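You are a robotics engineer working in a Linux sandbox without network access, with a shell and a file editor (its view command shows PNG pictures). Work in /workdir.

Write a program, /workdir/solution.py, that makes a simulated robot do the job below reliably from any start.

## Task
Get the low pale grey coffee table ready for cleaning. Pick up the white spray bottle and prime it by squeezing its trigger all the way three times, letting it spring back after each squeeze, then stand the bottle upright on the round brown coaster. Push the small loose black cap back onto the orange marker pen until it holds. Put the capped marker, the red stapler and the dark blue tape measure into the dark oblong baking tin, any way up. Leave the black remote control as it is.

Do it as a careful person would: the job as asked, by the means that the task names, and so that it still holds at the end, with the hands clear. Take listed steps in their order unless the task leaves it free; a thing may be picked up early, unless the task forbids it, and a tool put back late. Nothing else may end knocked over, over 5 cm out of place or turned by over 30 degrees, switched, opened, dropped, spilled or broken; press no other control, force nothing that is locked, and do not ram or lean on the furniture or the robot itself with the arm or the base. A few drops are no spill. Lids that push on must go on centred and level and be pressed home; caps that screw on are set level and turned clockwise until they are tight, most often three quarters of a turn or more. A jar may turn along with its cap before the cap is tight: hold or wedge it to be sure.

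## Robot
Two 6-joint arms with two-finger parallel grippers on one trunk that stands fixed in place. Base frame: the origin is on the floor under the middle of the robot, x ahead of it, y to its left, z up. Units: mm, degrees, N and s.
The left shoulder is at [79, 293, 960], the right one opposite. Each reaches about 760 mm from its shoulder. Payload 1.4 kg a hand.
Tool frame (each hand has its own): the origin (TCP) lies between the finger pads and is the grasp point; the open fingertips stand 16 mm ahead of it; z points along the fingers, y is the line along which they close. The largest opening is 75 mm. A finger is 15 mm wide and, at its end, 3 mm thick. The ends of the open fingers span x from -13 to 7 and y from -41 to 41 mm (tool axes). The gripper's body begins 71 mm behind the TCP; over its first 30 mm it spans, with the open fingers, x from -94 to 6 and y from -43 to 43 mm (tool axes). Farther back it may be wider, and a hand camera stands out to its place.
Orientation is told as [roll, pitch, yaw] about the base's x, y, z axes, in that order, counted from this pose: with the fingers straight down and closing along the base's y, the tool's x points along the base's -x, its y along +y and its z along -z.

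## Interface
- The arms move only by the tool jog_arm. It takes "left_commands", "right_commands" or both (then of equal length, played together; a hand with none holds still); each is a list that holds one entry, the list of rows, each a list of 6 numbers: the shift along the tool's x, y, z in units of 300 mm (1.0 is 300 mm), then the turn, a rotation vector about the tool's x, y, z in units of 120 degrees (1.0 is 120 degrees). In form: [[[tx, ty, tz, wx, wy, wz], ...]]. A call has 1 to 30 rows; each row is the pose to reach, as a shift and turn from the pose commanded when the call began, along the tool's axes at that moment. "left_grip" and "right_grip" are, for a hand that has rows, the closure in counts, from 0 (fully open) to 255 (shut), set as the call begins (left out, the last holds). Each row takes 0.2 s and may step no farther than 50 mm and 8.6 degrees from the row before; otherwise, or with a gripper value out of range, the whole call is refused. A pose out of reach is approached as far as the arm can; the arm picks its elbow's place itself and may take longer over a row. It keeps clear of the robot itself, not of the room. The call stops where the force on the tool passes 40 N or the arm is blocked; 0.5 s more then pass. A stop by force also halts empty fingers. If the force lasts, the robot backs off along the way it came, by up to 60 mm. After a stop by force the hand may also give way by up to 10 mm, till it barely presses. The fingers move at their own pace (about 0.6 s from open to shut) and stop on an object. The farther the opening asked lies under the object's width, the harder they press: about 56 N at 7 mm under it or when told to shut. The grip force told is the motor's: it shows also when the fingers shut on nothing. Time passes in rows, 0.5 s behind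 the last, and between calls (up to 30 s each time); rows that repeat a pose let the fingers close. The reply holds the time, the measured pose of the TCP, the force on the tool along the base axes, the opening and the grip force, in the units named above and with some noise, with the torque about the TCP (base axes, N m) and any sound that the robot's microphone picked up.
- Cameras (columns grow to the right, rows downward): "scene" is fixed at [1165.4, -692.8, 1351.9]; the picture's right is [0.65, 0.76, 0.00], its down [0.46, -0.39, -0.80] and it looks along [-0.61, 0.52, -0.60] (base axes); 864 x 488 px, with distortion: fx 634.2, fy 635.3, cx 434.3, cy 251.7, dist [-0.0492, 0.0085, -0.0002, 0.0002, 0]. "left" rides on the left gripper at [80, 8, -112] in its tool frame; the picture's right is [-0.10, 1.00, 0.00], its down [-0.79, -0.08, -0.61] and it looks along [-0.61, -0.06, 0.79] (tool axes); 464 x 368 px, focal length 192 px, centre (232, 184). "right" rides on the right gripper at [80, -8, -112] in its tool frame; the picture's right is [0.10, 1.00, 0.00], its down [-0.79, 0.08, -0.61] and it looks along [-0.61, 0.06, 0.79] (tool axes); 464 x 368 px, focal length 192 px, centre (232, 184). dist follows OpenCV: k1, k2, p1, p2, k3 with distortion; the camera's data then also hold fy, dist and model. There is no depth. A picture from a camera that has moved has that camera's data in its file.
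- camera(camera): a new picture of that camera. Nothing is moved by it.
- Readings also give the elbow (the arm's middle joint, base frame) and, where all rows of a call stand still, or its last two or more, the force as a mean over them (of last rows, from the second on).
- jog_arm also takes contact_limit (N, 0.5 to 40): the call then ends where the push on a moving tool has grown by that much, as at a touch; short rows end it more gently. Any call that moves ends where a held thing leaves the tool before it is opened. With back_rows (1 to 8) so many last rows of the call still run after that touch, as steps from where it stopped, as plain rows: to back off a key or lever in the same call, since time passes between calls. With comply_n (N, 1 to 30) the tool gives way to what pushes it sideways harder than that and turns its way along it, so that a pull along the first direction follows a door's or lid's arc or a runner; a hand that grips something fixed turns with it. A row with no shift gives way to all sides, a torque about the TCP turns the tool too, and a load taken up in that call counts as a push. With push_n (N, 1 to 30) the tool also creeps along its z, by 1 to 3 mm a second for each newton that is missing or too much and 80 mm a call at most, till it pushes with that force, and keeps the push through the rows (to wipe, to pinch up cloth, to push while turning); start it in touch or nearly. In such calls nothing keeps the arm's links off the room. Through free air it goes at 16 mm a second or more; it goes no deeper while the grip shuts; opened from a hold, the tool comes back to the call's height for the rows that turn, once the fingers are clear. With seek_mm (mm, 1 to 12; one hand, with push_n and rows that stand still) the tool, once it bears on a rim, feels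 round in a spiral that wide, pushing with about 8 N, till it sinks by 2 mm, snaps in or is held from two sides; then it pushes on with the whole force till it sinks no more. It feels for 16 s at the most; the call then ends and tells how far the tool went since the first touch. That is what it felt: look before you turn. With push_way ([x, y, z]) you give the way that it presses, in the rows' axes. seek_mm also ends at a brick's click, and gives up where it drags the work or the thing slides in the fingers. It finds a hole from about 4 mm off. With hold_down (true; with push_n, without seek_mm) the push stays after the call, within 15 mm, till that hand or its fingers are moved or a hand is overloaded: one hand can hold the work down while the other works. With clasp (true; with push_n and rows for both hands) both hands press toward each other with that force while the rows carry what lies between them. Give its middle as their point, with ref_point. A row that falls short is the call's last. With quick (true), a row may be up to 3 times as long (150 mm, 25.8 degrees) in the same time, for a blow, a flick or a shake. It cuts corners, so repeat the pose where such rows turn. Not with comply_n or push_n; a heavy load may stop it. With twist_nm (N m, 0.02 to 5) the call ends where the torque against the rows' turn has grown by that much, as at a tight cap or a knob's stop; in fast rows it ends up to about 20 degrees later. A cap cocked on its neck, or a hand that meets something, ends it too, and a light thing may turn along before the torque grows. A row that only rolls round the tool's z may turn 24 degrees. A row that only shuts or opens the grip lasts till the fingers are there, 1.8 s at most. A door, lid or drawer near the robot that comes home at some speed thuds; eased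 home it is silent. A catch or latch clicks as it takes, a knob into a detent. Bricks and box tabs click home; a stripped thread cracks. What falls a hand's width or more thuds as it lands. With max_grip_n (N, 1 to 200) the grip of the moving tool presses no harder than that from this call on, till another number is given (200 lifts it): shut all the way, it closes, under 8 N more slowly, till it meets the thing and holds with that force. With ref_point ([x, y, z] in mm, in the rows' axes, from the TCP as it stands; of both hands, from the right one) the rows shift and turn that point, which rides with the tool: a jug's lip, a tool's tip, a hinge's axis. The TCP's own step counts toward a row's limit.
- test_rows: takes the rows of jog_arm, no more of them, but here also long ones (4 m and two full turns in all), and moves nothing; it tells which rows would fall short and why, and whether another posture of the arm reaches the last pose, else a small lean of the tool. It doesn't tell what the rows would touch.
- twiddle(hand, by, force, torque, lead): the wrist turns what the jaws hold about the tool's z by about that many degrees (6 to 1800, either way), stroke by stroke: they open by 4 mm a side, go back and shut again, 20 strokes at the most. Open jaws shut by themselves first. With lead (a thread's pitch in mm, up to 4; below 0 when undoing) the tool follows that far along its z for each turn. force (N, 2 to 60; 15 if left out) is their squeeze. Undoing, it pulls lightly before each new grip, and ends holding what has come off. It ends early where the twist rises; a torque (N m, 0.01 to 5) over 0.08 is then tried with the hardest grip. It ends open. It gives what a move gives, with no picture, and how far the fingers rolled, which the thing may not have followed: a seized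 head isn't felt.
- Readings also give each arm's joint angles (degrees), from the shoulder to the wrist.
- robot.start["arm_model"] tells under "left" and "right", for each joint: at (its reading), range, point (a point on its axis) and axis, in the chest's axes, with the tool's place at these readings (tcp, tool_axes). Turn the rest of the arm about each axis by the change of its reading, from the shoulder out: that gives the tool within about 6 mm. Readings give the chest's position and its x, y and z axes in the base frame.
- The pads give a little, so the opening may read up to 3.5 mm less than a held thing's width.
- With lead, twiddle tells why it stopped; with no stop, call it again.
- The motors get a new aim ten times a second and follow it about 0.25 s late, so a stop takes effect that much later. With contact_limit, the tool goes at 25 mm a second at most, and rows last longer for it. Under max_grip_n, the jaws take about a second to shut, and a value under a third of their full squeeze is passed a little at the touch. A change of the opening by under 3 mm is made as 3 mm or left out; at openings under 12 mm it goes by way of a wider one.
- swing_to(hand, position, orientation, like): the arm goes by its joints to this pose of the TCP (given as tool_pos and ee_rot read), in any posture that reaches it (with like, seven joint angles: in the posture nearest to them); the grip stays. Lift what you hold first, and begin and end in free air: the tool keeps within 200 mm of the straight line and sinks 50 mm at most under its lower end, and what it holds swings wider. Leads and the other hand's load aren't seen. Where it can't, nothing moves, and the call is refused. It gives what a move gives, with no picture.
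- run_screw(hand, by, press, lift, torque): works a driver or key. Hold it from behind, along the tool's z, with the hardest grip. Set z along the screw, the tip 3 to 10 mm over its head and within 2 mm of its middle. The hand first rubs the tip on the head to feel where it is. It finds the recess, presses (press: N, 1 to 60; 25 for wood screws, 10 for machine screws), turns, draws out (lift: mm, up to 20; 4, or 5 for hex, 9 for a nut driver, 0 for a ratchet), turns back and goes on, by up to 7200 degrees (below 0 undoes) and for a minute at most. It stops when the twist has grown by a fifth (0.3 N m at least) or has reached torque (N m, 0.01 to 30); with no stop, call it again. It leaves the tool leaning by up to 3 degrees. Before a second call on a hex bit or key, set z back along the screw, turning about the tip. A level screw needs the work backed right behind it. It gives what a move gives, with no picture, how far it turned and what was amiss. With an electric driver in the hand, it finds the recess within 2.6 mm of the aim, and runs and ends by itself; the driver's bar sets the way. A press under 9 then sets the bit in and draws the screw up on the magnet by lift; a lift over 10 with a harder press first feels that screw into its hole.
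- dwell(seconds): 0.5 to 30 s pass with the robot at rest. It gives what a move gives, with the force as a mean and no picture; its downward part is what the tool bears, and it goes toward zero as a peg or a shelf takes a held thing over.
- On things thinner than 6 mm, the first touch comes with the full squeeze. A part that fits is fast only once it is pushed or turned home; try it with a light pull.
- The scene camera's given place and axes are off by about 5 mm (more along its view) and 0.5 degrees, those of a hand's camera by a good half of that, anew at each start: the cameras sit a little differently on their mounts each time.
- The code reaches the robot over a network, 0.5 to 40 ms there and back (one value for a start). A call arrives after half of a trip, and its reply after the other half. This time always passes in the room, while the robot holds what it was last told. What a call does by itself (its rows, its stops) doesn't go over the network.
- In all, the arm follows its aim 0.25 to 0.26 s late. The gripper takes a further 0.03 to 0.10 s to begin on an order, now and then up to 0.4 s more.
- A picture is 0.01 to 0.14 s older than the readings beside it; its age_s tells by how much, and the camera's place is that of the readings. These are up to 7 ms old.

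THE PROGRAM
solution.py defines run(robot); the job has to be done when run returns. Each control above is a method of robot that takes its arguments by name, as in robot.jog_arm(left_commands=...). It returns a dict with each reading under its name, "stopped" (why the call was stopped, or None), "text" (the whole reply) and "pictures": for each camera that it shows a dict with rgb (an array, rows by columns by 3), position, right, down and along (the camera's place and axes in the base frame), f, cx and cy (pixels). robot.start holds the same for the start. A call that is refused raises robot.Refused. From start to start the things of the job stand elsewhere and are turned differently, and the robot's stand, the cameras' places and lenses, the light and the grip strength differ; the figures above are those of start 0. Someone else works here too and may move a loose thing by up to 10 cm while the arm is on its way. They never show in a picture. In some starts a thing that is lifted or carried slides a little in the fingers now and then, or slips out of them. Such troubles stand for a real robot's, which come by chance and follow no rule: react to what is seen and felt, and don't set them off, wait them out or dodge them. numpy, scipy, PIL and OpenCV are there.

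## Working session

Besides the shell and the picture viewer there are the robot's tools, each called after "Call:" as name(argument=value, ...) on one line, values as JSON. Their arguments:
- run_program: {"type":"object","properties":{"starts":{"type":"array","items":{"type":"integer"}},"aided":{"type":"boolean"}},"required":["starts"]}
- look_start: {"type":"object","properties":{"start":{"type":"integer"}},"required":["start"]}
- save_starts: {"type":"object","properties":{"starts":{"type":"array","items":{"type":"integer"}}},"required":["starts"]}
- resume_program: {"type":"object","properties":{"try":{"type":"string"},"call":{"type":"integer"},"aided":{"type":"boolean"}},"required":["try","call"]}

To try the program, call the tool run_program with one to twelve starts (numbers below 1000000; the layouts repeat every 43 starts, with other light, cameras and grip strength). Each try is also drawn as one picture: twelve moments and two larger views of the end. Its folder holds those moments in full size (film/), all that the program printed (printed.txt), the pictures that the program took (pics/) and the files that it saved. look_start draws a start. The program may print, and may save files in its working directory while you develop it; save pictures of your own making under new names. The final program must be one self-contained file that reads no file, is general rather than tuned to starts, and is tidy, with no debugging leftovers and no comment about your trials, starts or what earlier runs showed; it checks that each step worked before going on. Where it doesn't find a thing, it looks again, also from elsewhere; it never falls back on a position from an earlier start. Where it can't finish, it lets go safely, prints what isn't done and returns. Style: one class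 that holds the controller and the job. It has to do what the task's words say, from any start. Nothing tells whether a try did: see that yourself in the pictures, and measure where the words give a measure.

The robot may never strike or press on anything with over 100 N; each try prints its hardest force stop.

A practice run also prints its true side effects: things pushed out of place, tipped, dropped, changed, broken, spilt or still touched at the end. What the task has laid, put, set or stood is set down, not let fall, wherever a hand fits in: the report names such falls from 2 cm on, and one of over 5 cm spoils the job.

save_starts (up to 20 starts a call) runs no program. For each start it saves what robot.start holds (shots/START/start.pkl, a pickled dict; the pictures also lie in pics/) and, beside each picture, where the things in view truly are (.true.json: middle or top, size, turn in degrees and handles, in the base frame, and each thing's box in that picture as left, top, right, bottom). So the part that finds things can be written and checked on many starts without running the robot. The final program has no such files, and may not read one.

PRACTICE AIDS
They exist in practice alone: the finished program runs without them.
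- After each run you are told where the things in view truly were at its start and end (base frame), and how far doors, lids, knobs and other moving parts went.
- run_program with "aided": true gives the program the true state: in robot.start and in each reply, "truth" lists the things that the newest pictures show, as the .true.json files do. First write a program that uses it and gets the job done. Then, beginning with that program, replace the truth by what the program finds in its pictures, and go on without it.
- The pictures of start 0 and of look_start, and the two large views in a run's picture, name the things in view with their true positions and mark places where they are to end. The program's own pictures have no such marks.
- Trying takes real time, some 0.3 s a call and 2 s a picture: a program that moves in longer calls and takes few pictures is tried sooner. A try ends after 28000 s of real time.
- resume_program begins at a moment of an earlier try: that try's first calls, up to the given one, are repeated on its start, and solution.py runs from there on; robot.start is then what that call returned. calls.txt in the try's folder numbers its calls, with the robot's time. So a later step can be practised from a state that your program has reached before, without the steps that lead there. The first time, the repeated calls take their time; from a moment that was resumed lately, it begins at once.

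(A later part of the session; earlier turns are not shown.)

```bash
cd /workdir && cat src/d_vision.py src/e_belief.py
```

```text
# Pictures: the outlines of the shapes are laid on colour maps and fitted to edges.

COLOURS = ["red", "orange", "teal", "blue", "brown", "dark"]
Outline = namedtuple("Outline", "points pixels normals colours depths share")
Fit = namedtuple("Fit", "twist weight pull quality shown surprise")


def make_view(camera, picture):
    """A picture freed from distortion, with one map for each colour."""
    focal = np.array([picture["f"], picture.get("fy", picture["f"])])
    centre = np.array([picture["cx"], picture["cy"]]) - 0.5
    rgb = picture["rgb"].astype(np.float32)
    if "dist" in picture:
        lens = np.array([[focal[0], 0, centre[0]], [0, focal[1], centre[1]], [0, 0, 1]])
        rgb = cv2.undistort(rgb, lens, np.array(picture["dist"], float))
    rgb = cv2.GaussianBlur(rgb, (0, 0), 0.6)
    light = rgb.mean(axis=2)
    logs = np.log(rgb + 8)
    warm, yellow = logs[..., 0] - logs[..., 1], logs[..., 1] - logs[..., 2]
    pale = (abs(warm - 0.06) < 0.15) & (abs(yellow) < 0.12) & (light > 95) & (light < 240)
    if pale.sum() > 500:
        warm, yellow = warm - np.median(warm[pale]), yellow - np.median(yellow[pale])
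    hue = yellow / np.maximum(warm, 0.05)
    dim = -np.log(light + 12) / 0.7
    maps = [ramp(warm, 0.12, 0.4) * ramp(hue, 0.3, 0.15),
            ramp(warm, 0.15, 0.42) * ramp(hue, 0.15, 0.3),
            ramp(-warm, 0.2, 0.5) * ramp(-yellow, 0.35, 0.2),
            ramp(-yellow, 0.12, 0.35),
            ramp(warm + yellow, 0.02, 0.2) * ramp(warm, 0.5, 0.35) * 0.6 + 0.6 * dim,
            dim]
    plain = ramp(np.hypot(warm, yellow), 0.2, 0.1) * ramp(light, 60, 90)
    given = shift(*picture["position"])
    given[:3, :3] = Rotation.from_matrix(
        np.c_[picture["right"], picture["down"], picture["along"]]).as_matrix()
    return SimpleNamespace(camera=camera, given=given, focal=focal, centre=centre, rgb=rgb,
                           maps=np.array(maps, np.float32), pale=plain,
                           size=np.array(light.shape[::-1]))


def project(view, points):
    """The pixels of points given in the camera's axes."""
    return points[..., :2] / np.maximum(points[..., 2:], 1) * view.focal + view.centre


def sample(image, pixels):
    grid = pixels.astype(np.float32)
    return cv2.remap(image, grid[..., 0], grid[..., 1], cv2.INTER_LINEAR,
                     borderMode=cv2.BORDER_REPLICATE)


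def ray_span(part, eye, points, margin):
    """Where the rays from the eye (0) through the points (1) enter and leave a widened part."""
    start = part.planes[:, :3] @ eye + part.planes[:, 3] - margin
    rate = (points - eye) @ part.planes[:, :3].T
    cross = -start / np.where(rate == 0, 1e-9, rate)
    return (np.where(rate < 0, cross, -np.inf).max(axis=1),
            np.where(rate >= 0, cross, np.inf).min(axis=1))


def outline(view, shape, seen, count=90):
    """Samples along the visible outlines of a shape's coloured parts."""
    eye, rims = inverse(seen)[:3, 3], []
    for part in shape:
        points = carry(seen, part.points)
        if part.colour in COLOURS and points[:, 2].min() > 25:
            pixels = project(view, points)
            corners = cv2.convexHull(pixels.astype(np.float32), returnPoints=False)[:, 0]
            corners = np.r_[corners, corners[0]]
            sides = np.diff(pixels[corners], axis=0)
            rims.append((part, corners, sides, np.r_[0, np.linalg.norm(sides, axis=1).cumsum()]))
    step = max(1.5, sum(run[-1] for *_, run in rims) / count)
    found = [(np.zeros((0, 3)), np.zeros((0, 2)), np.zeros(0, int), np.zeros(0))]
    for part, corners, sides, run in rims:
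        along = np.arange(step / 2, run[-1], step)
        points = np.array([np.interp(along, run, c) for c in part.points[corners].T]).T
        normals = unit(sides[np.searchsorted(run, along) - 1] @ [[0, -1], [1, 0]])
        free = np.ones(len(along), bool)
        for other in shape:
            if other is not part:
                enter, leave = ray_span(other, eye, points, 0.4 if other.colour else 1.5)
                free &= (enter > leave) | ((enter > 1) & (other.colour != part.colour))
        rim = project(view, carry(seen, part.points[corners])).astype(np.float32)
        depth = np.clip(0.7 * cv2.contourArea(rim) / run[-1], 1.5, 7)
        found.append((points[free], normals[free],
                      np.full(free.sum(), COLOURS.index(part.colour)), np.full(free.sum(), depth)))
    points, normals, colours, depths = map(np.concatenate, zip(*found))
    share = len(points) * step / max(sum(run[-1] for *_, run in rims), 1)
    return Outline(points, project(view, carry(seen, points)), normals, colours, depths, share)


def look_up(view, maps, layers, pixels):
    x, y = np.moveaxis(np.clip(np.rint(pixels), 0, view.size - 1).astype(int), -1, 0)
    return maps[layers, y, x]


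def best_shift(view, rim, clear, radius, most=13, hopeful=False):
    """The shift in the picture at which an outline has most contrast, and that contrast.

    If hopeful, a strong colour also counts where it may be covered.
    """
    steps = np.linspace(-radius, radius, 2 * int(min(radius / rim.depths.min(), most) + 1) + 1)
    shifts = np.stack(np.meshgrid(steps, steps), axis=-1).reshape(-1, 1, 2)
    pixels, across = rim.pixels + shifts, rim.normals * rim.depths[:, None]
    contrast = (look_up(view, view.maps, rim.colours, pixels - across)
                - look_up(view, view.maps, rim.colours, pixels + across))
    usable = look_up(view, clear[None], 0, pixels)
    usable |= hopeful & (contrast > 0.15) & (rim.colours < COLOURS.index("brown"))
    scores = np.where(usable, np.clip(contrast, -0.3, 0.8), 0.15).mean(axis=1)
    scores -= 0.03 * np.linalg.norm(shifts[:, 0], axis=1) / radius
    return shifts[scores.argmax(), 0], scores.max()


def find_edges(view, rim, reach):
    """How far outside each sample its edge lies, and how plain that edge is."""
    steps = np.arange(-reach - 2, reach + 2.1, 0.5)
    lines = rim.pixels[:, None] + steps[:, None] * rim.normals[:, None]
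    rgb = sample(view.rgb, lines)
    change = rgb[:, :-2] - rgb[:, 2:]
    # Shading on the pen is stronger than its outline, except in hue.
    sharp = np.where(rim.colours[:, None] == COLOURS.index("orange"),
                     np.maximum(change @ [1.5, -1.5, 0], 0), np.linalg.norm(change, axis=2))
    before, here, after = sharp[:, 2:-4], sharp[:, 3:-3], sharp[:, 4:-2]
    colour = np.zeros(lines.shape[:2])
    for layer in np.unique(rim.colours):
        colour[rim.colours == layer] = sample(view.maps[layer], lines[rim.colours == layer])
    plain = ramp(colour[:, :-8] - colour[:, 8:], 0.05, 0.35) * ramp(here, 3, 14)
    steps = steps[4:-4]
    score = plain * np.sqrt(here) * (here >= before) * (here >= after)
    best = np.arange(len(score)), (score / (1 + (steps / reach) ** 2)).argmax(axis=1)
    bend = np.minimum(before[best] - 2 * here[best] + after[best], -1e-6)
    fine = np.clip(0.25 * (before[best] - after[best]) / bend, -0.25, 0.25)
    return steps[best[1]] + fine, plain[best] * (score[best] > 0)


def pixel_rates(view, rim, seen):
    """How fast each sample moves outward with each part of the thing's twist."""
    points = carry(seen, rim.points)
    flat = rim.normals * view.focal / points[:, 2:]
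    rates = np.c_[flat, -(flat * points[:, :2]).sum(axis=1) / points[:, 2]] @ seen[:3, :3]
    return np.c_[np.cross(rim.points, rates) * RAD, rates]


def fit_shape(view, shape, expected, spread, clear, name=None):
    """Fits a shape to a picture, from a pose with the given covariance.

    The picture's own evidence on the twist is returned as an information
    matrix (weight) and vector (pull). None if too little of the thing shows,
    or if it is too small for how roughly its place is known.
    """
    rim = outline(view, shape, expected)
    if len(rim.points) < 12:
        return None
    rates = pixel_rates(view, rim, expected)
    radius = 2 + 2.5 * np.sqrt((rates @ spread * rates).sum(axis=1).max())
    if radius > 14 * rim.depths.max():
        return None
    moved = rim.normals @ best_shift(view, rim, clear, radius, hopeful=True)[0]
    twist = spread @ np.linalg.solve(np.eye(6) + rates.T @ rates @ spread / 50, rates.T @ moved / 50)
    shape, roughness = EDGES.get(name, shape), ROUGHNESS.get(name, 0.4)
    slop = np.diag(np.r_[[0.3] * 3, [roughness] * 3] ** 2)
    for reach in np.maximum(rim.depths.max() * np.array([1.6, 1.2, 0.8, 0.5, 0]), 2).round():
        seen = expected @ from_twist(twist)
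        rim = outline(view, shape, seen)
        usable = look_up(view, clear[None], 0, rim.pixels)
        if usable.sum() < 8:
            return None
        shown = usable.mean() * min(rim.share / 0.38, 1) ** 2
        rim = Outline(*(field[usable] for field in rim[:-1]), rim.share)
        offsets, plain = find_edges(view, rim, reach)
        rates = np.c_[pixel_rates(view, rim, seen), np.ones(len(plain))]
        wanted, misses = offsets + rates[:, :6] @ twist, offsets
        scale = 0.5 + roughness * view.focal[0] / seen[2, 3]
        for scale in np.maximum(scale, np.multiply(reach, (0.7, 0.5, 0.35))):
            weights = plain / (1 + (misses / scale) ** 2) ** 2 / scale**2
            both = rates.T * weights @ np.c_[rates, wanted]
            # The seventh unknown is how much blur widens the whole outline.
            both = both[:6] - np.outer(both[:6, 6], both[6]) / (both[6, 6] + 1 / 0.25**2)
            both = np.linalg.solve(np.eye(6) + both[:, :6] @ slop, both)
            weight, pull = both[:, :6], both[:, 7]
            loose = np.linalg.solve(np.eye(6) + weight @ spread, pull)
            twist = spread @ loose
            misses = wanted - rates[:, :6] @ (twist + slop @ loose)
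    quality = np.mean(plain * (abs(misses) < 1.3 * scale))
    return Fit(twist, weight, pull, quality, shown, loose @ twist)


def clear_of(view, covers):
    """The pixels outside the parts (in the camera's axes), each widened by its margin."""
    hidden = np.ones(view.size[::-1], np.uint8)
    hidden[3:-3, 3:-3] = 0
    for part, margin in covers:
        front, behind = part.points[part.points[:, 2] > 15], part.points[part.points[:, 2] <= 15]
        if len(front):
            share = (front[:, None, 2:] - 15) / (front[:, None, 2:] - behind[:, 2:])
            cuts = (front[:, None] + share * (behind - front[:, None])).reshape(-1, 3)
            hull = cv2.convexHull(np.rint(project(view, np.vstack([front, cuts]))).astype(np.int32))
            width = 2 * (1.5 + margin * view.focal[0] / max(part.centre[2], 100))
            cv2.fillConvexPoly(hidden, hull, 1)
            cv2.polylines(hidden, [hull], True, 1, int(width))
    return hidden == 0


def blobs(view, eye, part, clear, near, within):
    """The likeliest places (x, y) of a part: blobs of its colour and size, at its height."""
    cell = 4
    grid = np.stack(np.meshgrid(np.arange(100, 840, cell), np.arange(-720, 720, cell),
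                                [part.centre[2]]), axis=-1)[:, :, 0]
    seen = carry(inverse(eye), grid)
    pixels = np.clip(project(view, seen), -10, 2000)
    usable = sample(clear.astype(np.float32), pixels) * (seen[..., 2] > 40).astype(np.float32)
    colour = sample(view.maps[COLOURS.index(part.colour)], pixels)
    pale = sample(view.pale, pixels)
    colour = np.tanh(1.3 * (colour - np.sum(colour * pale * usable) / (np.sum(pale * usable) + 1)))
    size = 0.25 * np.sqrt(np.ptp(part.points[:, :2], axis=0).prod()) / cell
    inner = (cv2.GaussianBlur(colour * usable, (0, 0), size)
             / np.maximum(cv2.GaussianBlur(usable, (0, 0), size), 1e-4))
    inner[(usable < 0.5) | (np.linalg.norm(grid[..., :2] - near, axis=2) > within)] = -np.inf
    peaks = np.argwhere((inner == maximum_filter(inner, int(3 * size) + 5)) & (inner > -np.inf))
    round_it = np.rint(peaks[:, None] + ring(0, 1.15 * part.radius / cell + 1)[:, :2]).astype(int)
    round_it = tuple(np.moveaxis(np.clip(round_it, 0, np.array(inner.shape) - 1), -1, 0))
    share = usable[round_it] / (usable[round_it].sum(axis=1, keepdims=True) + 4)
    scores = (np.clip(inner[tuple(peaks.T)][:, None] - colour[round_it], -0.5, 1) * share).sum(axis=1)
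    if part.centre[2] < TABLE + 100:
        scores *= ramp((pale[round_it] * share).sum(axis=1), 0.15, 0.6)
    return [grid[(*peaks[i],)][:2] for i in np.argsort(-scores) if scores[i] > 0.04]


def on_table(pose, slide, spin):
    """The covariance of a thing that may slide and spin on the table."""
    rates = lever(shift(*pose[:3, 3]), pose)
    return rates * np.array([0.2, 0.2, spin, slide, slide, 0.3]) ** 2 @ rates.T


def nib_contrast(view, seen, clear):
    """How much darker a picture is at the pen's nib than behind its butt; 0 if either is hidden."""
    pixels = project(view, carry(seen, [57.5 * Z, -66.5 * Z]))
    nib, butt = look_up(view, view.maps, COLOURS.index("dark"), pixels)
    return (nib - butt) * look_up(view, clear[None], 0, pixels).all()


def likeness(view, name, expected, fit, clear):
    """How much (0 to 1) a fitted outline looks like a thing."""
    seen = expected @ from_twist(fit.twist)
    rim = outline(view, SHAPES[name], seen)
    if not len(rim.points):
        return 0
    bonus = 0.06 * np.tanh(nib_contrast(view, seen, clear)) if name == "pen" else 0
    return 0.5 * fit.quality + 0.65 * best_shift(view, rim, clear, 0.3)[1] + bonus


def shows_blue(view, rim):
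    middle = rim.pixels.mean(axis=0)
    inside = middle + np.multiply.outer(np.arange(0, 1, 0.1), rim.pixels - middle)
    return (look_up(view, view.maps, COLOURS.index("blue"), inside) > 0.4).mean() > 0.015


def search(view, eye, name, rests, clear, near, within):
    """How well (0 to 1) and where a thing that rests in one of the given ways fits a picture."""
    shape, back, guesses = SHAPES[name], inverse(eye), []
    for rest in rests:
        main = placed(rest, [shape[MAIN_PART.get(name, 0)]])[0]
        stands_round = name in ("cap", "coaster") and abs(rest[2, 2]) > 0.9
        for place in blobs(view, eye, main, clear, near, within)[:16 if stands_round else 3]:
            for yaw in range(0, 1 if stands_round else 360, 15):
                pose = shift(*place) @ turn(Z, yaw) @ shift(*-main.centre[:2]) @ rest
                rim = outline(view, shape, back @ pose, 40)
                if len(rim.points) >= 12:
                    rates = pixel_rates(view, rim, back @ pose)
                    radius = 2 + 0.3 * np.ptp(rim.pixels, axis=0).max() / (1 + (name == "bottle"))
                    moved, contrast = best_shift(view, rim, clear, radius, 5)
                    spread = on_table(pose, 100, 0.1)
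                    twist = spread @ np.linalg.solve(np.eye(6) + rates.T @ rates @ spread,
                                                     rates.T @ rim.normals @ moved)
                    guesses.append((contrast, pose @ from_twist(twist)))
    found = [(0, None)]
    for _, pose in sorted(guesses, key=lambda guess: -guess[0])[:8]:
        spread = on_table(pose, 6, 8) + np.diag([1, 1, 1, 4, 4, 4])
        fit = fit_shape(view, shape, back @ pose, spread, clear, name)
        if fit and fit.shown > 0.5:
            score, pose = likeness(view, name, back @ pose, fit, clear), pose @ from_twist(fit.twist)
            if score and (name != "tape" or shows_blue(view, outline(view, shape, back @ pose))):
                found.append((score, settled(name, pose)))
    return max(found, key=lambda entry: entry[0])


PLAIN_THINGS = ("bottle", "stapler", "pen", "coaster", "tin")
FAINT_THINGS = ("tape", "remote", "cap")
SURE_ENOUGH = {"cap": 0.82, "tin": 0.68}
SURVEY = [(330, 350, 0, 0, 0), (440, 280, -10, 12, 0), (400, 150, -50, 8, -40),
          (310, 130, -30, -5, 30)]
CHEST = shift(z=960)
MIDDLE = np.array([360, 0])
STAND_OFF, RELEASE = 75, 14
ATTEMPTS = 8
FIRST_PUSH, MOST_PUSH = 3, 30  # N
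SLIDING = np.array([1, 5, 1.5, 3, 0.4, 3])
SLACK = 0.25
DOUBTS = {"trunk": [0.5, 1.2, 2.2, 10, 10, 6], ("scene", "mount"): [0.5, 0.5, 0.5, 5, 5, 9]}
for _hand in SIDE:
    DOUBTS[_hand, "offset"] = [2.5] * 6
    DOUBTS[_hand, "slack"] = [SLACK] * 6
    DOUBTS[_hand, "mount"] = [0.25, 0.25, 0.25, 3, 3, 5]


def tool_reading(reply, hand):
    pose = shift(*reply[hand + "_tool_pos"])
    pose[:3, :3] = Rotation.from_euler("xyz", reply[hand + "_ee_rot"], degrees=True).as_matrix()
    return pose @ FINGERS_DOWN


def joint_reading(reply, hand):
    angles, sign = reply[hand + "_joint angles"], -SIDE[hand]
    return np.array([sign * angles[0], angles[1], angles[3], angles[4],
                     sign * (angles[5] - 90), sign * angles[6]])


def cheapest(options, judge, most, enough=12):
    """The cheapest of the options (cost, details), once a judge has added to their costs.

    The judge sees so many at the most, and none after enough of them passed.
    With none to be judged they count as they are. The cost is infinite if none will do.
    """
    options = sorted(options, key=lambda option: option[0])
    best = options[0] if options and not most else (np.inf, None, None)
    for cost, *details in options[:most]:
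        if cost + 0.05 >= best[0] or not enough:
            break
        cost += judge(*details)
        enough -= cost < np.inf
        best = min(best, (cost, *details), key=lambda option: option[0])
    return best


def any_grip(*_):
    """The purpose that every hand and grip serves."""
    return 0


class Job:
    """The controller of the two arms, and the job that it does with them."""

    def __init__(self, robot):
        self.robot = robot
        self.reply = robot.start
        self.slot = {key: slice(6 * i, 6 * i + 6) for i, key in enumerate([*DOUBTS, *SHAPES])}
        self.prior = np.diag(np.r_[np.ravel(list(DOUBTS.values())), np.zeros(6 * len(SHAPES))] ** 2)
        self.error, self.spread = np.zeros(len(self.prior)), self.prior.copy()
        self.things, self.packed, self.field = {}, {}, None
        self.squeezes, self.corner, self.troubles = 0, None, []
        self.random = np.random.default_rng(0)
        self.mounts = {}
        for camera, picture in robot.start["pictures"].items():
            carrier = tool_reading(robot.start, camera) if camera in SIDE else np.eye(4)
            self.mounts[camera] = inverse(carrier) @ make_view(camera, picture).given
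        self.arms = {hand: SimpleNamespace(
            command=tool_reading(robot.start, hand), adrift=True, way=np.zeros(6),
            sag=np.zeros(6), held=None, width=0, mishaps=[]) for hand in SIDE}

    # Where everything is. One Kalman filter holds the errors of the robot's
    # readings and the places of the things, on the table or in a hand.

    def joints(self, hand):
        return joint_reading(self.reply, hand)

    def opening(self, hand):
        return self.reply[hand + "_width"]

    def trunk(self):
        return CHEST @ from_twist(self.error[self.slot["trunk"]]) @ inverse(CHEST)

    def bias(self, hand):
        return self.error[self.slot[hand, "offset"]] + self.error[self.slot[hand, "slack"]]

    def links(self, hand, joints=None):
        """Where the links and the tool truly are at given joint readings."""
        joints = self.joints(hand) if joints is None else joints
        return self.trunk() @ np.array(link_poses(hand, joints + self.bias(hand)))

    def tool(self, hand):
        """The true pose of a hand; for anything else, the frame of the room."""
        return self.links(hand)[6] if hand in SIDE else np.eye(4)

    def eye(self, camera):
        twist = self.error[self.slot[camera, "mount"]]
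        return self.tool(camera) @ self.mounts[camera] @ from_twist(twist)

    def pose(self, name):
        return self.tool(self.things[name].holder) @ self.things[name].pose

    def rates(self, hand, body):
        """How a body that rides on a hand moves with each unknown."""
        rates = np.zeros((6, len(self.error)))
        if hand in SIDE:
            joints = np.array([lever(link, body)[:, axis]
                               for link, (_, axis) in zip(self.links(hand), LINKS)]).T
            rates[:, self.slot[hand, "offset"]] = rates[:, self.slot[hand, "slack"]] = joints
            rates[:, self.slot["trunk"]] = lever(CHEST, body)
        return rates

    def note(self, reply):
        """Takes in new readings. The farther an arm went, the less its old slack tells."""
        for hand in SIDE:
            went = abs(joint_reading(reply, hand) - self.joints(hand)).sum()
            keep, slot = np.exp(-went / 80) * (1 - 0.08 * ramp(went, 0.3, 2)), self.slot[hand, "slack"]
            self.error[slot] *= keep
            self.spread[slot] *= keep
            self.spread[:, slot] *= keep
            self.spread[slot, slot] += (1 - keep**2) * SLACK**2 * np.eye(6)
        self.reply = reply

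    def register(self, name, pose, spread, holder=None):
        """Starts afresh with a thing's pose, in the room or in a hand."""
        slot = self.slot[name]
        self.spread[slot] = self.spread[:, slot] = 0
        self.spread[slot, slot] = spread
        handled = holder is not None or (name in self.things and self.things[name].handled)
        self.things[name] = SimpleNamespace(pose=pose, holder=holder, sightings=0, handled=handled,
                                            lost=False)

    def correct(self, rates, weight, pull):
        gain = self.spread @ rates.T @ np.linalg.inv(
            np.eye(len(pull)) + weight @ rates @ self.spread @ rates.T)
        self.error += gain @ pull
        self.spread -= gain @ weight @ rates @ self.spread
        self.spread = (self.spread + self.spread.T) / 2
        for name, thing in self.things.items():
            thing.pose = thing.pose @ from_twist(self.error[self.slot[name]])
            self.error[self.slot[name]] = 0

    def clear_view(self, view, name):
        """The pixels where nothing else that is known gets in the way of a thing."""
        back = inverse(self.eye(view.camera))
        covers, neighbours = [(placed(back, TRUNK)[0], 10)], []
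        for hand in SIDE:
            parts = arm_shape(back @ self.links(hand), self.opening(hand))
            if hand == view.camera:
                covers += [(part, 0.7) for part in [parts[4], *parts[-6:]]]
            elif name in self.things and self.things[name].holder == hand:
                covers += [(part, 1) for part in parts[-6::3]]
                neighbours += [(part, 4) for part in parts[:-6] + parts[-5:-3] + parts[-2:]]
            else:
                covers += [(part, 10) for part in parts[:-6]] + [(part, 3) for part in parts[-6:]]
        poses = {other: self.pose(other) for other in self.things if other != name}
        poses.update({other: self.pose("tin") @ pose for other, pose in self.packed.items()})
        for other, pose in poses.items():
            (covers if other == "pen" else neighbours).extend(
                (part, 1.5) for part in placed(back @ pose, SHAPES[other]))
        # What lies behind a thing matters only if the thing has no strong colour.
        faint = SHAPES[name][MAIN_PART.get(name, 0)].colour in ("dark", "brown")
        depth = (back @ self.pose(name))[2, 3] if name in self.things and not faint else np.inf
        covers += [(part, margin) for part, margin in neighbours if part.centre[2] < depth]
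        clear = clear_of(view, covers)
        if view.camera in SIDE:
            clear[290:] = False
        return clear

    def match(self, view, name, shape=None):
        """Fits a known thing to a picture: True if it is there, False if it is
        plainly not, None if the picture doesn't tell."""
        thing, pose, eye = self.things[name], self.pose(name), self.eye(view.camera)
        rates = self.rates(thing.holder, pose) - self.rates(view.camera, pose)
        rates[:, self.slot[name]] += np.eye(6)
        rates[:, self.slot[view.camera, "mount"]] -= lever(eye, pose)
        fit = fit_shape(view, shape or SHAPES[name], inverse(eye) @ pose,
                        rates @ self.spread @ rates.T, self.clear_view(view, name), name)
        LOG('match', view.camera, name, fit and (round(fit.quality,2), round(fit.shown,2), round(fit.surprise,1)))  #DEV
        if not fit or fit.shown < 0.3:
            return None
        if fit.quality > 0.8 - 0.25 * fit.shown and fit.surprise < 20:
            self.correct(rates, fit.weight, fit.pull)
            thing.sightings, thing.lost = thing.sightings + 1, False
            return True
        return False if fit.shown > 0.6 and (fit.quality < 0.45 or fit.surprise > 20) else None

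    def match_fingers(self, view):
        """Learns from a hand's own fingers how its camera sits."""
        eye, tool = self.eye(view.camera), self.tool(view.camera)
        rates = np.zeros((6, len(self.error)))
        rates[:, self.slot[view.camera, "mount"]] = -lever(eye, tool)
        fit = fit_shape(view, fingers(self.opening(view.camera)), inverse(eye) @ tool,
                        rates @ self.spread @ rates.T, clear_of(view, []))
        LOG('match', view.camera, 'fingers', fit and (round(fit.quality,2), round(fit.shown,2), round(fit.surprise,1)))  #DEV
        if fit and fit.quality > 0.85 and fit.surprise < 20:
            self.correct(rates, fit.weight, fit.pull)

    def seek(self, view, name, within):
        """Searches a picture for a thing on the table, round where it last was."""
        known = self.things.get(name)
        rests = RESTS[name] if known and known.handled else RESTS[name][:1]
        near, within = (self.pose(name)[:2, 3], within) if known else (0, np.inf)
        clear = self.clear_view(view, name)
        score, pose = search(view, self.eye(view.camera), name, rests, clear, near, within)
        LOG('seek', view.camera, name, round(score,2), None if pose is None else (pose[:3,3].round(), round(heading(pose[:2,0]+pose[:2,2]))))  #DEV
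        self.score = score  #DEV
        if known and score > 0.5:
            pose = min(pose @ turn(Z, range(0, 360, SYMMETRY.get(name, 360))),
                       key=lambda twin: apart(twin, known.pose)[1])
            known.lost = known.lost and np.max(apart(pose, known.pose)) > 12
        if score < SURE_ENOUGH.get(name, 0.72):
            return False
        self.register(name, pose, on_table(pose, 12, 6))
        self.match(view, name)
        return True

    def find_nib(self, view):
        """Turns the lying pen end for end if a picture shows its black nib at the butt."""
        pose = self.pose("pen")
        if nib_contrast(view, inverse(self.eye(view.camera)) @ pose, self.clear_view(view, "pen")) < -1.1:
            LOG('nib flipped')  #DEV
            pose = spun(pose @ shift(z=-9), 180)
            self.register("pen", pose, on_table(pose, 4, 2))

    def study(self, view, within=180):
        """Updates every thing in a picture and returns the names of those seen.

        One that is plainly not at its place is sought within a distance of it.
        """
        verdicts = dict.fromkeys(self.things)
        for _ in range(2):
            for name in SHAPES:
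                if name in verdicts and not verdicts[name]:
                    verdicts[name] = self.match(view, name)
            if not any(verdicts.values()):
                break
        for name, verdict in verdicts.items():
            if verdict is False and within and not self.things[name].holder:
                self.things[name].lost = True
                verdicts[name] = self.seek(view, name, within)
        if verdicts.get("pen") and not self.things["pen"].holder:
            self.find_nib(view)
        return {name for name, verdict in verdicts.items() if verdict}
```

```bash
cd /workdir && cat src/a_geometry.py src/b_arm.py hooks.py x8.py lg.sh
```

```text
import functools
import heapq
import itertools
from collections import namedtuple
from types import SimpleNamespace

import cv2
import numpy as np
from scipy.ndimage import maximum_filter, minimum_filter
from scipy.spatial import ConvexHull
from scipy.spatial.transform import Rotation

# Lengths are in mm, angles in degrees. A pose is a 4 x 4 matrix; a twist is a
# small motion in a pose's own axes: rotation vector first, then shift.

X, Y, Z = np.eye(3)
RAD = np.pi / 180


def unit(v):
    return v / np.linalg.norm(v, axis=-1, keepdims=True)


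def skew(v):
    return np.array([[0, -v[2], v[1]], [v[2], 0, -v[0]], [-v[1], v[0], 0.0]])


def shift(x=0.0, y=0.0, z=0.0):
    pose = np.eye(4)
    pose[:3, 3] = x, y, z
    return pose


def turn(axis, angle):
    """The pose turned about a unit axis, by one angle or by each of many."""
    k, angle = np.zeros((4, 4)), np.asarray(angle)[..., None, None] * RAD
    k[:3, :3] = skew(axis)
    return np.eye(4) + np.sin(angle) * k + (1 - np.cos(angle)) * (k @ k)


def spun(pose, angle, axis=Z):
    """A pose turned on the spot about one of the room's directions."""
    return shift(*pose[:3, 3]) @ turn(axis, angle) @ shift(*-pose[:3, 3]) @ pose


def from_twist(twist):
    angle = np.linalg.norm(twist[:3])
    return shift(*twist[3:]) @ turn(np.array(twist[:3]) / (angle or 1), angle)


def to_twist(pose):
    return np.r_[Rotation.from_matrix(pose[:3, :3]).as_rotvec() / RAD, pose[:3, 3]]


def inverse(pose):
    back = np.eye(4)
    back[:3, :3] = pose[:3, :3].T
    back[:3, 3] = -pose[:3, 3] @ pose[:3, :3]
    return back


def carry(pose, points):
    return np.asarray(points) @ pose[:3, :3].T + pose[:3, 3]


def apart(a, b):
    """The distance and the angle between two poses."""
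    cosine = (np.sum(a[:3, :3] * b[:3, :3]) - 1) / 2
    return np.linalg.norm(a[:3, 3] - b[:3, 3]), np.arccos(np.clip(cosine, -1, 1)) / RAD


def between(a, b, step):
    """The poses on the straight way from a to b, a step (mm) or less apart, a left out."""
    twist = to_twist(inverse(a) @ b)
    count = int(max(np.linalg.norm(twist[3:]), 5.5 * np.linalg.norm(twist[:3])) / step) + 1
    return [a @ from_twist(twist * (i + 1) / count) for i in range(count)]


def paced(poses, pace):
    """A path of poses cut into steps of the given length, shorter at both ends."""
    run = np.cumsum([0] + [max(distance, 5.5 * angle) + 1e-6
                           for distance, angle in map(apart, poses, poses[1:])])
    speeds = np.arange(np.ceil(run[-1] / pace) + 1)
    speeds = np.minimum(np.minimum(speeds, speeds[::-1]) + 0.5, 1)
    marks = np.interp(speeds.cumsum() * run[-1] / speeds.sum(), run, np.arange(len(run)))
    firsts = np.minimum(marks.astype(int), len(poses) - 2)
    return [poses[i] @ from_twist(to_twist(inverse(poses[i]) @ poses[i + 1]) * (mark - i))
            for i, mark in zip(firsts, marks)]


def lever(frame, body):
    """Maps a twist of a frame to the twist of a body that rides on it."""
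    seen = inverse(body) @ frame
    matrix = np.zeros((6, 6))
    matrix[:3, :3] = matrix[3:, 3:] = seen[:3, :3]
    matrix[3:, :3] = skew(seen[:3, 3]) @ seen[:3, :3] * RAD
    return matrix


def heading(v):
    return np.arctan2(v[1], v[0]) / RAD


def wrap(angle):
    return (angle + 180) % 360 - 180


def ramp(value, zero, one):
    return np.clip((value - zero) / (one - zero), 0, 1)


# The arms. Joints: base yaw, shoulder, elbow and wrist pitch, wrist yaw, roll.

SIDE = {"left": 1, "right": -1}
OTHER = {"left": "right", "right": "left"}
LINKS = [((0, 0, 0), 2), ((20, 0, 0), 1), ((0, 0, 264), 1),
         ((-60, 0, 245), 1), ((0, 0, 74), 0), ((0, 0, 0), 2)]
WRIST_TO_TCP = np.array([44, 0, 166.3])
LOWEST = np.array([-110, -84, 23, -85, -83, -115])
HIGHEST = np.array([110, 119, 165, 85, 83, 115])
STIFFNESS = np.array([80, 80, 80, 10, 10, 10]) * 1000 * RAD  # N mm a degree
MOST_SAG = np.array([1, 4, 4, 12, 8, 3])
FINGERS_DOWN = turn(Y, 180)


def arm_base(hand):
    return np.array([60, 300 * SIDE[hand], 960.0])


def link_poses(hand, joints):
    """The poses of the six links, and last of the tool, for one or many postures."""
    poses = [shift(*arm_base(hand))]
    for (offset, axis), angle in zip(LINKS, joints.T):
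        poses.append(poses[-1] @ shift(*offset) @ turn((X, Y, Z)[axis], angle))
    return poses[1:] + [poses[-1] @ shift(*WRIST_TO_TCP)]


def tool_at(hand, joints):
    return link_poses(hand, joints)[-1]


def joints_for(hand, tool):
    """The elbow-up joint angles for one or many tool poses; NaN where it is too far."""
    x, y, z = (tool[..., :3, 3] - tool[..., :3, :3] @ WRIST_TO_TCP - arm_base(hand)).T
    yaw = np.arctan2(y, x)
    ahead = np.cos(yaw) * tool[..., 0, :3].T + np.sin(yaw) * tool[..., 1, :3].T
    aside = np.cos(yaw) * tool[..., 1, :3].T - np.sin(yaw) * tool[..., 0, :3].T
    pitch = np.arctan2(ahead[2], tool[..., 2, 2])
    out, up = np.hypot(x, y) - 20 - 74 * np.sin(pitch), z - 74 * np.cos(pitch)
    upper, fore = 264, np.hypot(60, 245)
    cosine = (out**2 + up**2 - upper**2 - fore**2) / (2 * upper * fore)
    bend = np.arccos(np.where(abs(cosine) > 1, np.nan, cosine))
    shoulder = np.arctan2(out, up) - np.arctan2(fore * np.sin(bend), upper + fore * cosine)
    elbow = bend + np.arctan2(60, 245)
    return wrap(np.array([yaw, shoulder, elbow, pitch - shoulder - elbow,
                          np.arcsin(np.clip(-aside[2], -1, 1)),
                          np.arctan2(aside[0], aside[1])]).T / RAD)


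def yielding(links, point, force):
    """How many degrees the soft joints give under a force at a point."""
    return np.array([np.sum(np.cross(point - link[..., :3, 3], force) * link[..., :3, axis], axis=-1)
                     for link, (_, axis) in zip(links, LINKS)]).T / STIFFNESS


def friction(links):
    """How many degrees the joints trail their command; the more, the farther the arm is out."""
    out = np.linalg.norm((links[5] - links[0])[:2, 3]) / 400
    return np.maximum([0.14, 0.27, -0.14, -0.2, 0.27, 0.2] + out * np.array([0, 0.47, 0.37, 0.36, 0, 0]), 0.05)


def aimed(point, yaw, tilt, roll=0):
    """A tool pose whose fingers are raised by a tilt from straight down toward a yaw."""
    return shift(*point) @ turn(Z, yaw) @ turn(Y, 180 - tilt) @ turn(Z, roll)


def parked(hand):
    """The joints of an arm that waits, high up and out at its side."""
    return np.array([30 * SIDE[hand], 20, 115, 25, 0, 0])


def travel(a, b):
    """Roughly how far the hand goes between two sets of joint angles."""
    return np.linalg.norm((a - b) * [7, 8, 6, 4, 3, 1.5], axis=-1)


def strain(hand, joints):
    """How awkward postures are: 0 while no joint is near its end, infinite at an end.

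    A nearly straight elbow follows its commands badly, and a low one may meet the trunk.
    """
    yaw, shoulder = joints[..., 0] * RAD, joints[..., 1] * RAD
    ahead = (20 + 264 * np.sin(shoulder)) * np.cos(np.minimum(SIDE[hand] * yaw, 0))
    elbow = np.maximum((ahead - 150) / 2, 88 - joints[..., 1])
    spare = np.concatenate([np.minimum(joints - LOWEST, HIGHEST - joints), elbow[..., None]], axis=-1)
    costs = ramp(spare, 20, 0) ** 2
    costs[..., 2] += 3 * ramp(joints[..., 2], 52, 23) ** 2
    return np.where(spare > 2, costs, np.inf).sum(axis=-1)

import pickle,json,os,sys,time,traceback,copy
_log=[];_n=[0];JOB=[None];_state=[None]
def LOG(*a):
    j=JOB[0]
    with open('log.txt','a') as f: print('%6.1f'%(j.reply['t'] if j else 0),*a,file=f)
def SAVE(n,o):
    pickle.dump([(r,{k:(v.astype(np.uint8) if k=='rgb' else v) for k,v in vars(w).items() if k in('camera',)},w.raw) for r,w in o] if n=='shots' else o,open(n+'.pkl','wb'))
def STATE(j): return copy.deepcopy({k:v for k,v in vars(j).items() if k not in('robot',)}|{'reply':{k:v for k,v in j.reply.items() if k!='pictures'}})
def SHOW(j,view,tag=''):
    _n[0]+=1;os.makedirs('ov',exist_ok=True);cv2.imwrite('ov/%03d.jpg'%_n[0],overlay(j,view,'%d t=%.0f %s %s'%(_n[0],j.reply['t'],view.camera,tag)));LOG('PIC',_n[0],view.camera)
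    pickle.dump((_state[0],view.camera,{**view.raw,'rgb':cv2.imencode('.png',view.raw['rgb'])[1]}),open('ov/%03d.pkl'%_n[0],'wb'))
    tr={t['name']:t for t in view.truth or []}
    if tr and any(t.holder for t in j.things.values()): LOG('truth',{m:(tr[m]['centre'],tr[m].get('yaw'),tr[m].get('tilt')) for n,m in NAMES.items() if m in tr and n in j.things and j.things[n].holder})
class Counted:
    def __init__(s,r): s.r=r;s.n=0;s.start=r.start;s.Refused=r.Refused
    def __getattr__(s,k):
        def f(**a):
            s.n+=1;r=getattr(s.r,k)(**a)
            for l in r['text'].split('\n'):
                if any(w in l for w in('sound','click','thud','microphone','heard')): LOG('SOUND',l)
            return r
        return f
def CHECK(j,name):
    pickle.dump(STATE(j),open(name+'.state','wb'));LOG('CHECKPOINT',name,'call',j.robot.n)
def RESUME(robot,run,name):
    j=Job.__new__(Job);j.__dict__.update(pickle.load(open(f'/workdir/runs/{run}/{name}.state','rb')));j.robot=Counted(robot);JOB[0]=j;return j
def install():
    np.set_printoptions(precision=2,suppress=True,linewidth=200,legacy='1.25')
    init=Job.__init__;study=Job.study
    def init2(s,robot): init(s,Counted(robot));JOB[0]=s
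    Job.__init__=init2
    def study2(s,view,*a,**k): _state[0]=STATE(s);return study(s,view,*a,**k)
    Job.study=study2
    def picture(s,camera):
        r=s.robot.camera(camera=camera);v=make_view(camera,r['pictures'][camera]);v.raw=r['pictures'][camera];v.truth=r.get('truth');return v
    Job.picture=picture
def run(robot):
    j=RESUME(robot,'024_start6','faced');j.note(robot.start)
    rng=np.random.default_rng(1)
    def fine(hand,goal,mode):
        arm=j.arms[hand];q0=j.joints(hand);q=j.solve(hand,goal,3)
        base=joints_for(hand,arm.command)
        way=np.where(abs(q-q0)>0.08,np.sign(q-q0),arm.way)
        if mode in 'AB':
            j.line(hand,goal,5 if mode=='A' else 1.5);return
        if mode=='C':   # plain increment, half lead
            aims=np.linspace(base,base+(q-q0)+0.5*FRICTION*(way-arm.way),5)[1:]
        if mode=='D':   # dither, 1 row per half cycle
            mid=q+arm.sag;amp=np.linspace(1.5,0.2,10)*(-1)**np.arange(10)
            aims=[*np.linspace(base,mid,3)[1:],*(mid+a*FRICTION for a in amp),mid];way=0*way
        if mode=='E':   # dither, 2 rows per half cycle
            mid=q+arm.sag;amp=np.repeat(np.linspace(1.5,0.2,10)*(-1)**np.arange(10),2)
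            aims=[*np.linspace(base,mid,3)[1:],*(mid+a*FRICTION for a in amp),mid];way=0*way
        if mode=='F':   # big dither, 1 row per half cycle
            mid=q+arm.sag;amp=np.linspace(3,0.2,16)*(-1)**np.arange(16)
            aims=[*np.linspace(base,mid,3)[1:],*(mid+a*FRICTION for a in amp),mid];way=0*way
        arm.way=way
        j.send({hand:[tool_at(hand,a) for a in aims]})
        arm.sag=np.clip(arm.sag+(1 if mode=='C' else 0.6)*(q-j.joints(hand)),-MOST_SAG,MOST_SAG) if mode!='C' else joints_for(hand,arm.command)-j.joints(hand)-FRICTION*way
    for hand in ('left','right'):
        home=j.tool(hand)
        for mode in 'ABCDEF':
            E=[];Q=[]
            for i in range(13):
                goal=shift(*rng.normal(0,2,3))@home
                fine(hand,goal,mode)
                E.append(apart(j.tool(hand),goal)[0]);Q.append(j.joints(hand)-j.solve(hand,goal,3))
            print(hand,mode,'mm',np.round(E,1),'rms %.1f'%np.sqrt(np.mean(np.square(E[2:]))),'deg',np.sqrt(np.mean(np.square(Q[2:]),axis=0)).round(2))
#!/bin/bash
# lg.sh run [grep pattern]
grep -vE " (match|seek) " /workdir/runs/$1*/log.txt | grep -E "${2:-.}" | cut -c1-${3:-200}
```

```bash
cd /workdir && ./lg.sh 026_start20 "TROUBLE|CHECK|SOUND|STOP|seat|push|pull|line up|slide|mating|take " 150 | head -120
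```

```text
  33.5 CHECKPOINT primebottle call 41
  58.1 take bottle right off [ 0.11  0.12 -0.05 -0.29 -0.11 -0.82] grip [  0. 134.   0.   0.   0. 254.]
  78.9 SOUND heard: click
  86.0 SOUND heard: click
  93.5 SOUND heard: click
 101.6 CHECKPOINT standbottle call 92
 119.6 CHECKPOINT cappen call 110
 135.8 take pen right off [0.12 0.2  0.05 0.74 1.04 0.07] grip [  0.  80.   0. -12.   0. -10.]
 168.3 take pen left off [-0.1  -0.12  0.27  0.89 -0.06 -0.76] grip [-127.    0. -127.  -11.    0.  -35.]
 187.0 take cap right off [ 0.33  0.06 -0.35 -1.01 -3.28 -0.53] grip [-99. 129.  18.   0.   0.  10.]
 190.3 mating plan 3.86 (array([  6.17,  73.81, 114.8 ,  -4.19,  39.64, -88.25]), array([ 45.01,  65.73, 103.49, -26.25, -15.95,  94.41]))
 204.2 CHECKPOINT faced call 188
 204.2 line up True 4.7 56.5
 207.1 line up True 2.8 36.7
 209.0 line up True 1.5 24.7
 210.7 slide [ 1.4 19.7]
 212.2 slide [ 1.7 13.2]
 213.7 slide [0.6 6.3]
 215.1 seat 0 [4.3 3.2]
 216.2 push 6 [5.5 2.5]
 217.4 push 9 [5.5 1.6]
 218.5 push 12 [5.4 0.5]
 219.7 push 15 [ 4.5 -0.4]
 220.8 push 18 [ 4.7 -1.5]
 221.9 push 21 [ 4.5 -2.2]
 223.1 push 24 [ 3.8 -3.6]
 224.2 push 27 [ 4.5 -4.1]
 225.8 STOP stopped in row 3 (left hand): the arm was blocked; the commanded pose is now the measured one []
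 225.8 push 30 [11.2  9.4]
 225.8 TROUBLE row 1 steps farther than a row can; nothing moved [('cap_pen', 1928), ('press_home', 1910), ('<lambda>', 1881), ('send', 1072), ('f', 2
 228.8 mating plan 3.65 (array([  6.84,  80.04, 118.67,  -9.51,  34.14, -92.91]), array([ 43.64,  81.12,  97.2 , -43.75, -31.78,  73.11]))
 237.2 CHECKPOINT faced call 241
 237.2 line up True 4.2 61.6
 239.9 line up True 4.7 37.7
 241.7 line up True 2.8 24.7
 243.6 line up True 4.4 23.9
 245.2 line up True 2.0 24.6
 247.2 line up True 1.5 24.2
 249.0 slide [ 0.9 18.6]
 250.5 slide [ 1.4 13.3]
 252.0 slide [2.4 6.1]
 253.4 seat 0 [4.9 3. ]
 254.5 push 6 [5.7 2. ]
 255.7 push 9 [5.8 1.2]
 256.8 push 12 [ 5.6 -0.6]
 258.0 push 15 [ 5.9 -1. ]
 259.1 push 18 [ 5.9 -1.9]
 260.3 push 21 [ 5.9 -2.9]
 261.5 push 24 [ 5.5 -3.9]
 262.6 push 27 [ 6.5 -5. ]
 264.3 STOP stopped in row 3 (left hand): the arm was blocked; the commanded pose is now the measured one []
 264.3 push 30 [15.   7.2]
 264.3 TROUBLE row 1 steps farther than a row can; nothing moved [('cap_pen', 1928), ('press_home', 1910), ('<lambda>', 1881), ('send', 1072), ('f', 2
 267.3 mating plan 4.01 (array([  9.35,  95.37,  63.62,  42.35,  42.16, -68.41]), array([ 44.21,  76.02,  79.13, -11.51, -10.53,  90.97]))
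 276.1 CHECKPOINT faced call 308
 276.1 line up True 6.8 60.9
 279.1 line up True 3.9 37.9
 281.0 line up True 0.7 26.8
 282.8 slide [ 1.2 18.9]
 284.4 slide [ 0.8 13.6]
 285.9 slide [1.1 6. ]
 287.2 seat 0 [3.9 3.6]
 288.4 push 6 [3.5 2.5]
 289.7 push 9 [3.9 1.4]
 290.9 push 12 [3.  0.3]
 292.0 push 15 [ 3.2 -1.7]
 293.2 push 18 [ 3.9 -1.8]
 294.3 push 21 [ 4.6 -3.2]
 295.4 push 24 [ 4.3 -4.1]
 296.6 push 27 [ 5.3 -5.5]
 297.7 push 30 [ 5.7 -6. ]
 303.0 pull 4.2 [10.3 12.3]
 307.1 line up True 5.8 36.1
 309.0 line up True 5.0 37.9
 310.8 line up True 3.6 26.7
 312.6 line up True 6.0 23.3
 314.3 line up True 2.0 25.0
 315.7 line up True 1.8 24.0
 317.6 line up True 3.2 24.0
 321.1 slide [ 2.8 18.9]
 322.6 slide [ 2.6 13.3]
 324.2 slide [2.  6.8]
 325.5 seat 0 [1.1 5.4]
 326.7 push 6 [2.5 3.8]
 327.8 push 9 [2.8 3.1]
 329.0 push 12 [4.4 1.4]
 330.1 push 15 [5.2 0.2]
 331.4 push 18 [ 5.3 -0.2]
 332.5 push 21 [ 6.  -1.1]
 333.6 push 24 [ 7.1 -3.1]
 334.8 push 27 [ 7.2 -3.6]
 335.9 push 30 [ 9.8 -4.8]
 341.3 pull 5.2 [ 1.7 10.5]
 342.5 SOUND heard: thud
 346.0 CHECKPOINT putmarker call 417
 382.1 take marker right off [-0.06  0.09  0.11 -0.83  0.67  0.27] grip [-147.    0. -103.  -12.    0.    0.]
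 398.9 CHECKPOINT putstapler call 464
 429.3 take stapler right off [ 0.2   0.09 -0.   -0.76 -0.21  0.11] grip [-180.    0.    0.    0.    0.   44.]
 446.1 CHECKPOINT puttape call 516
 454.5 take tape right off [-0.39 -0.24 -0.07 -0.71  1.19 -0.49] grip [  0. 170.   0.   0.   0.  44.]
```

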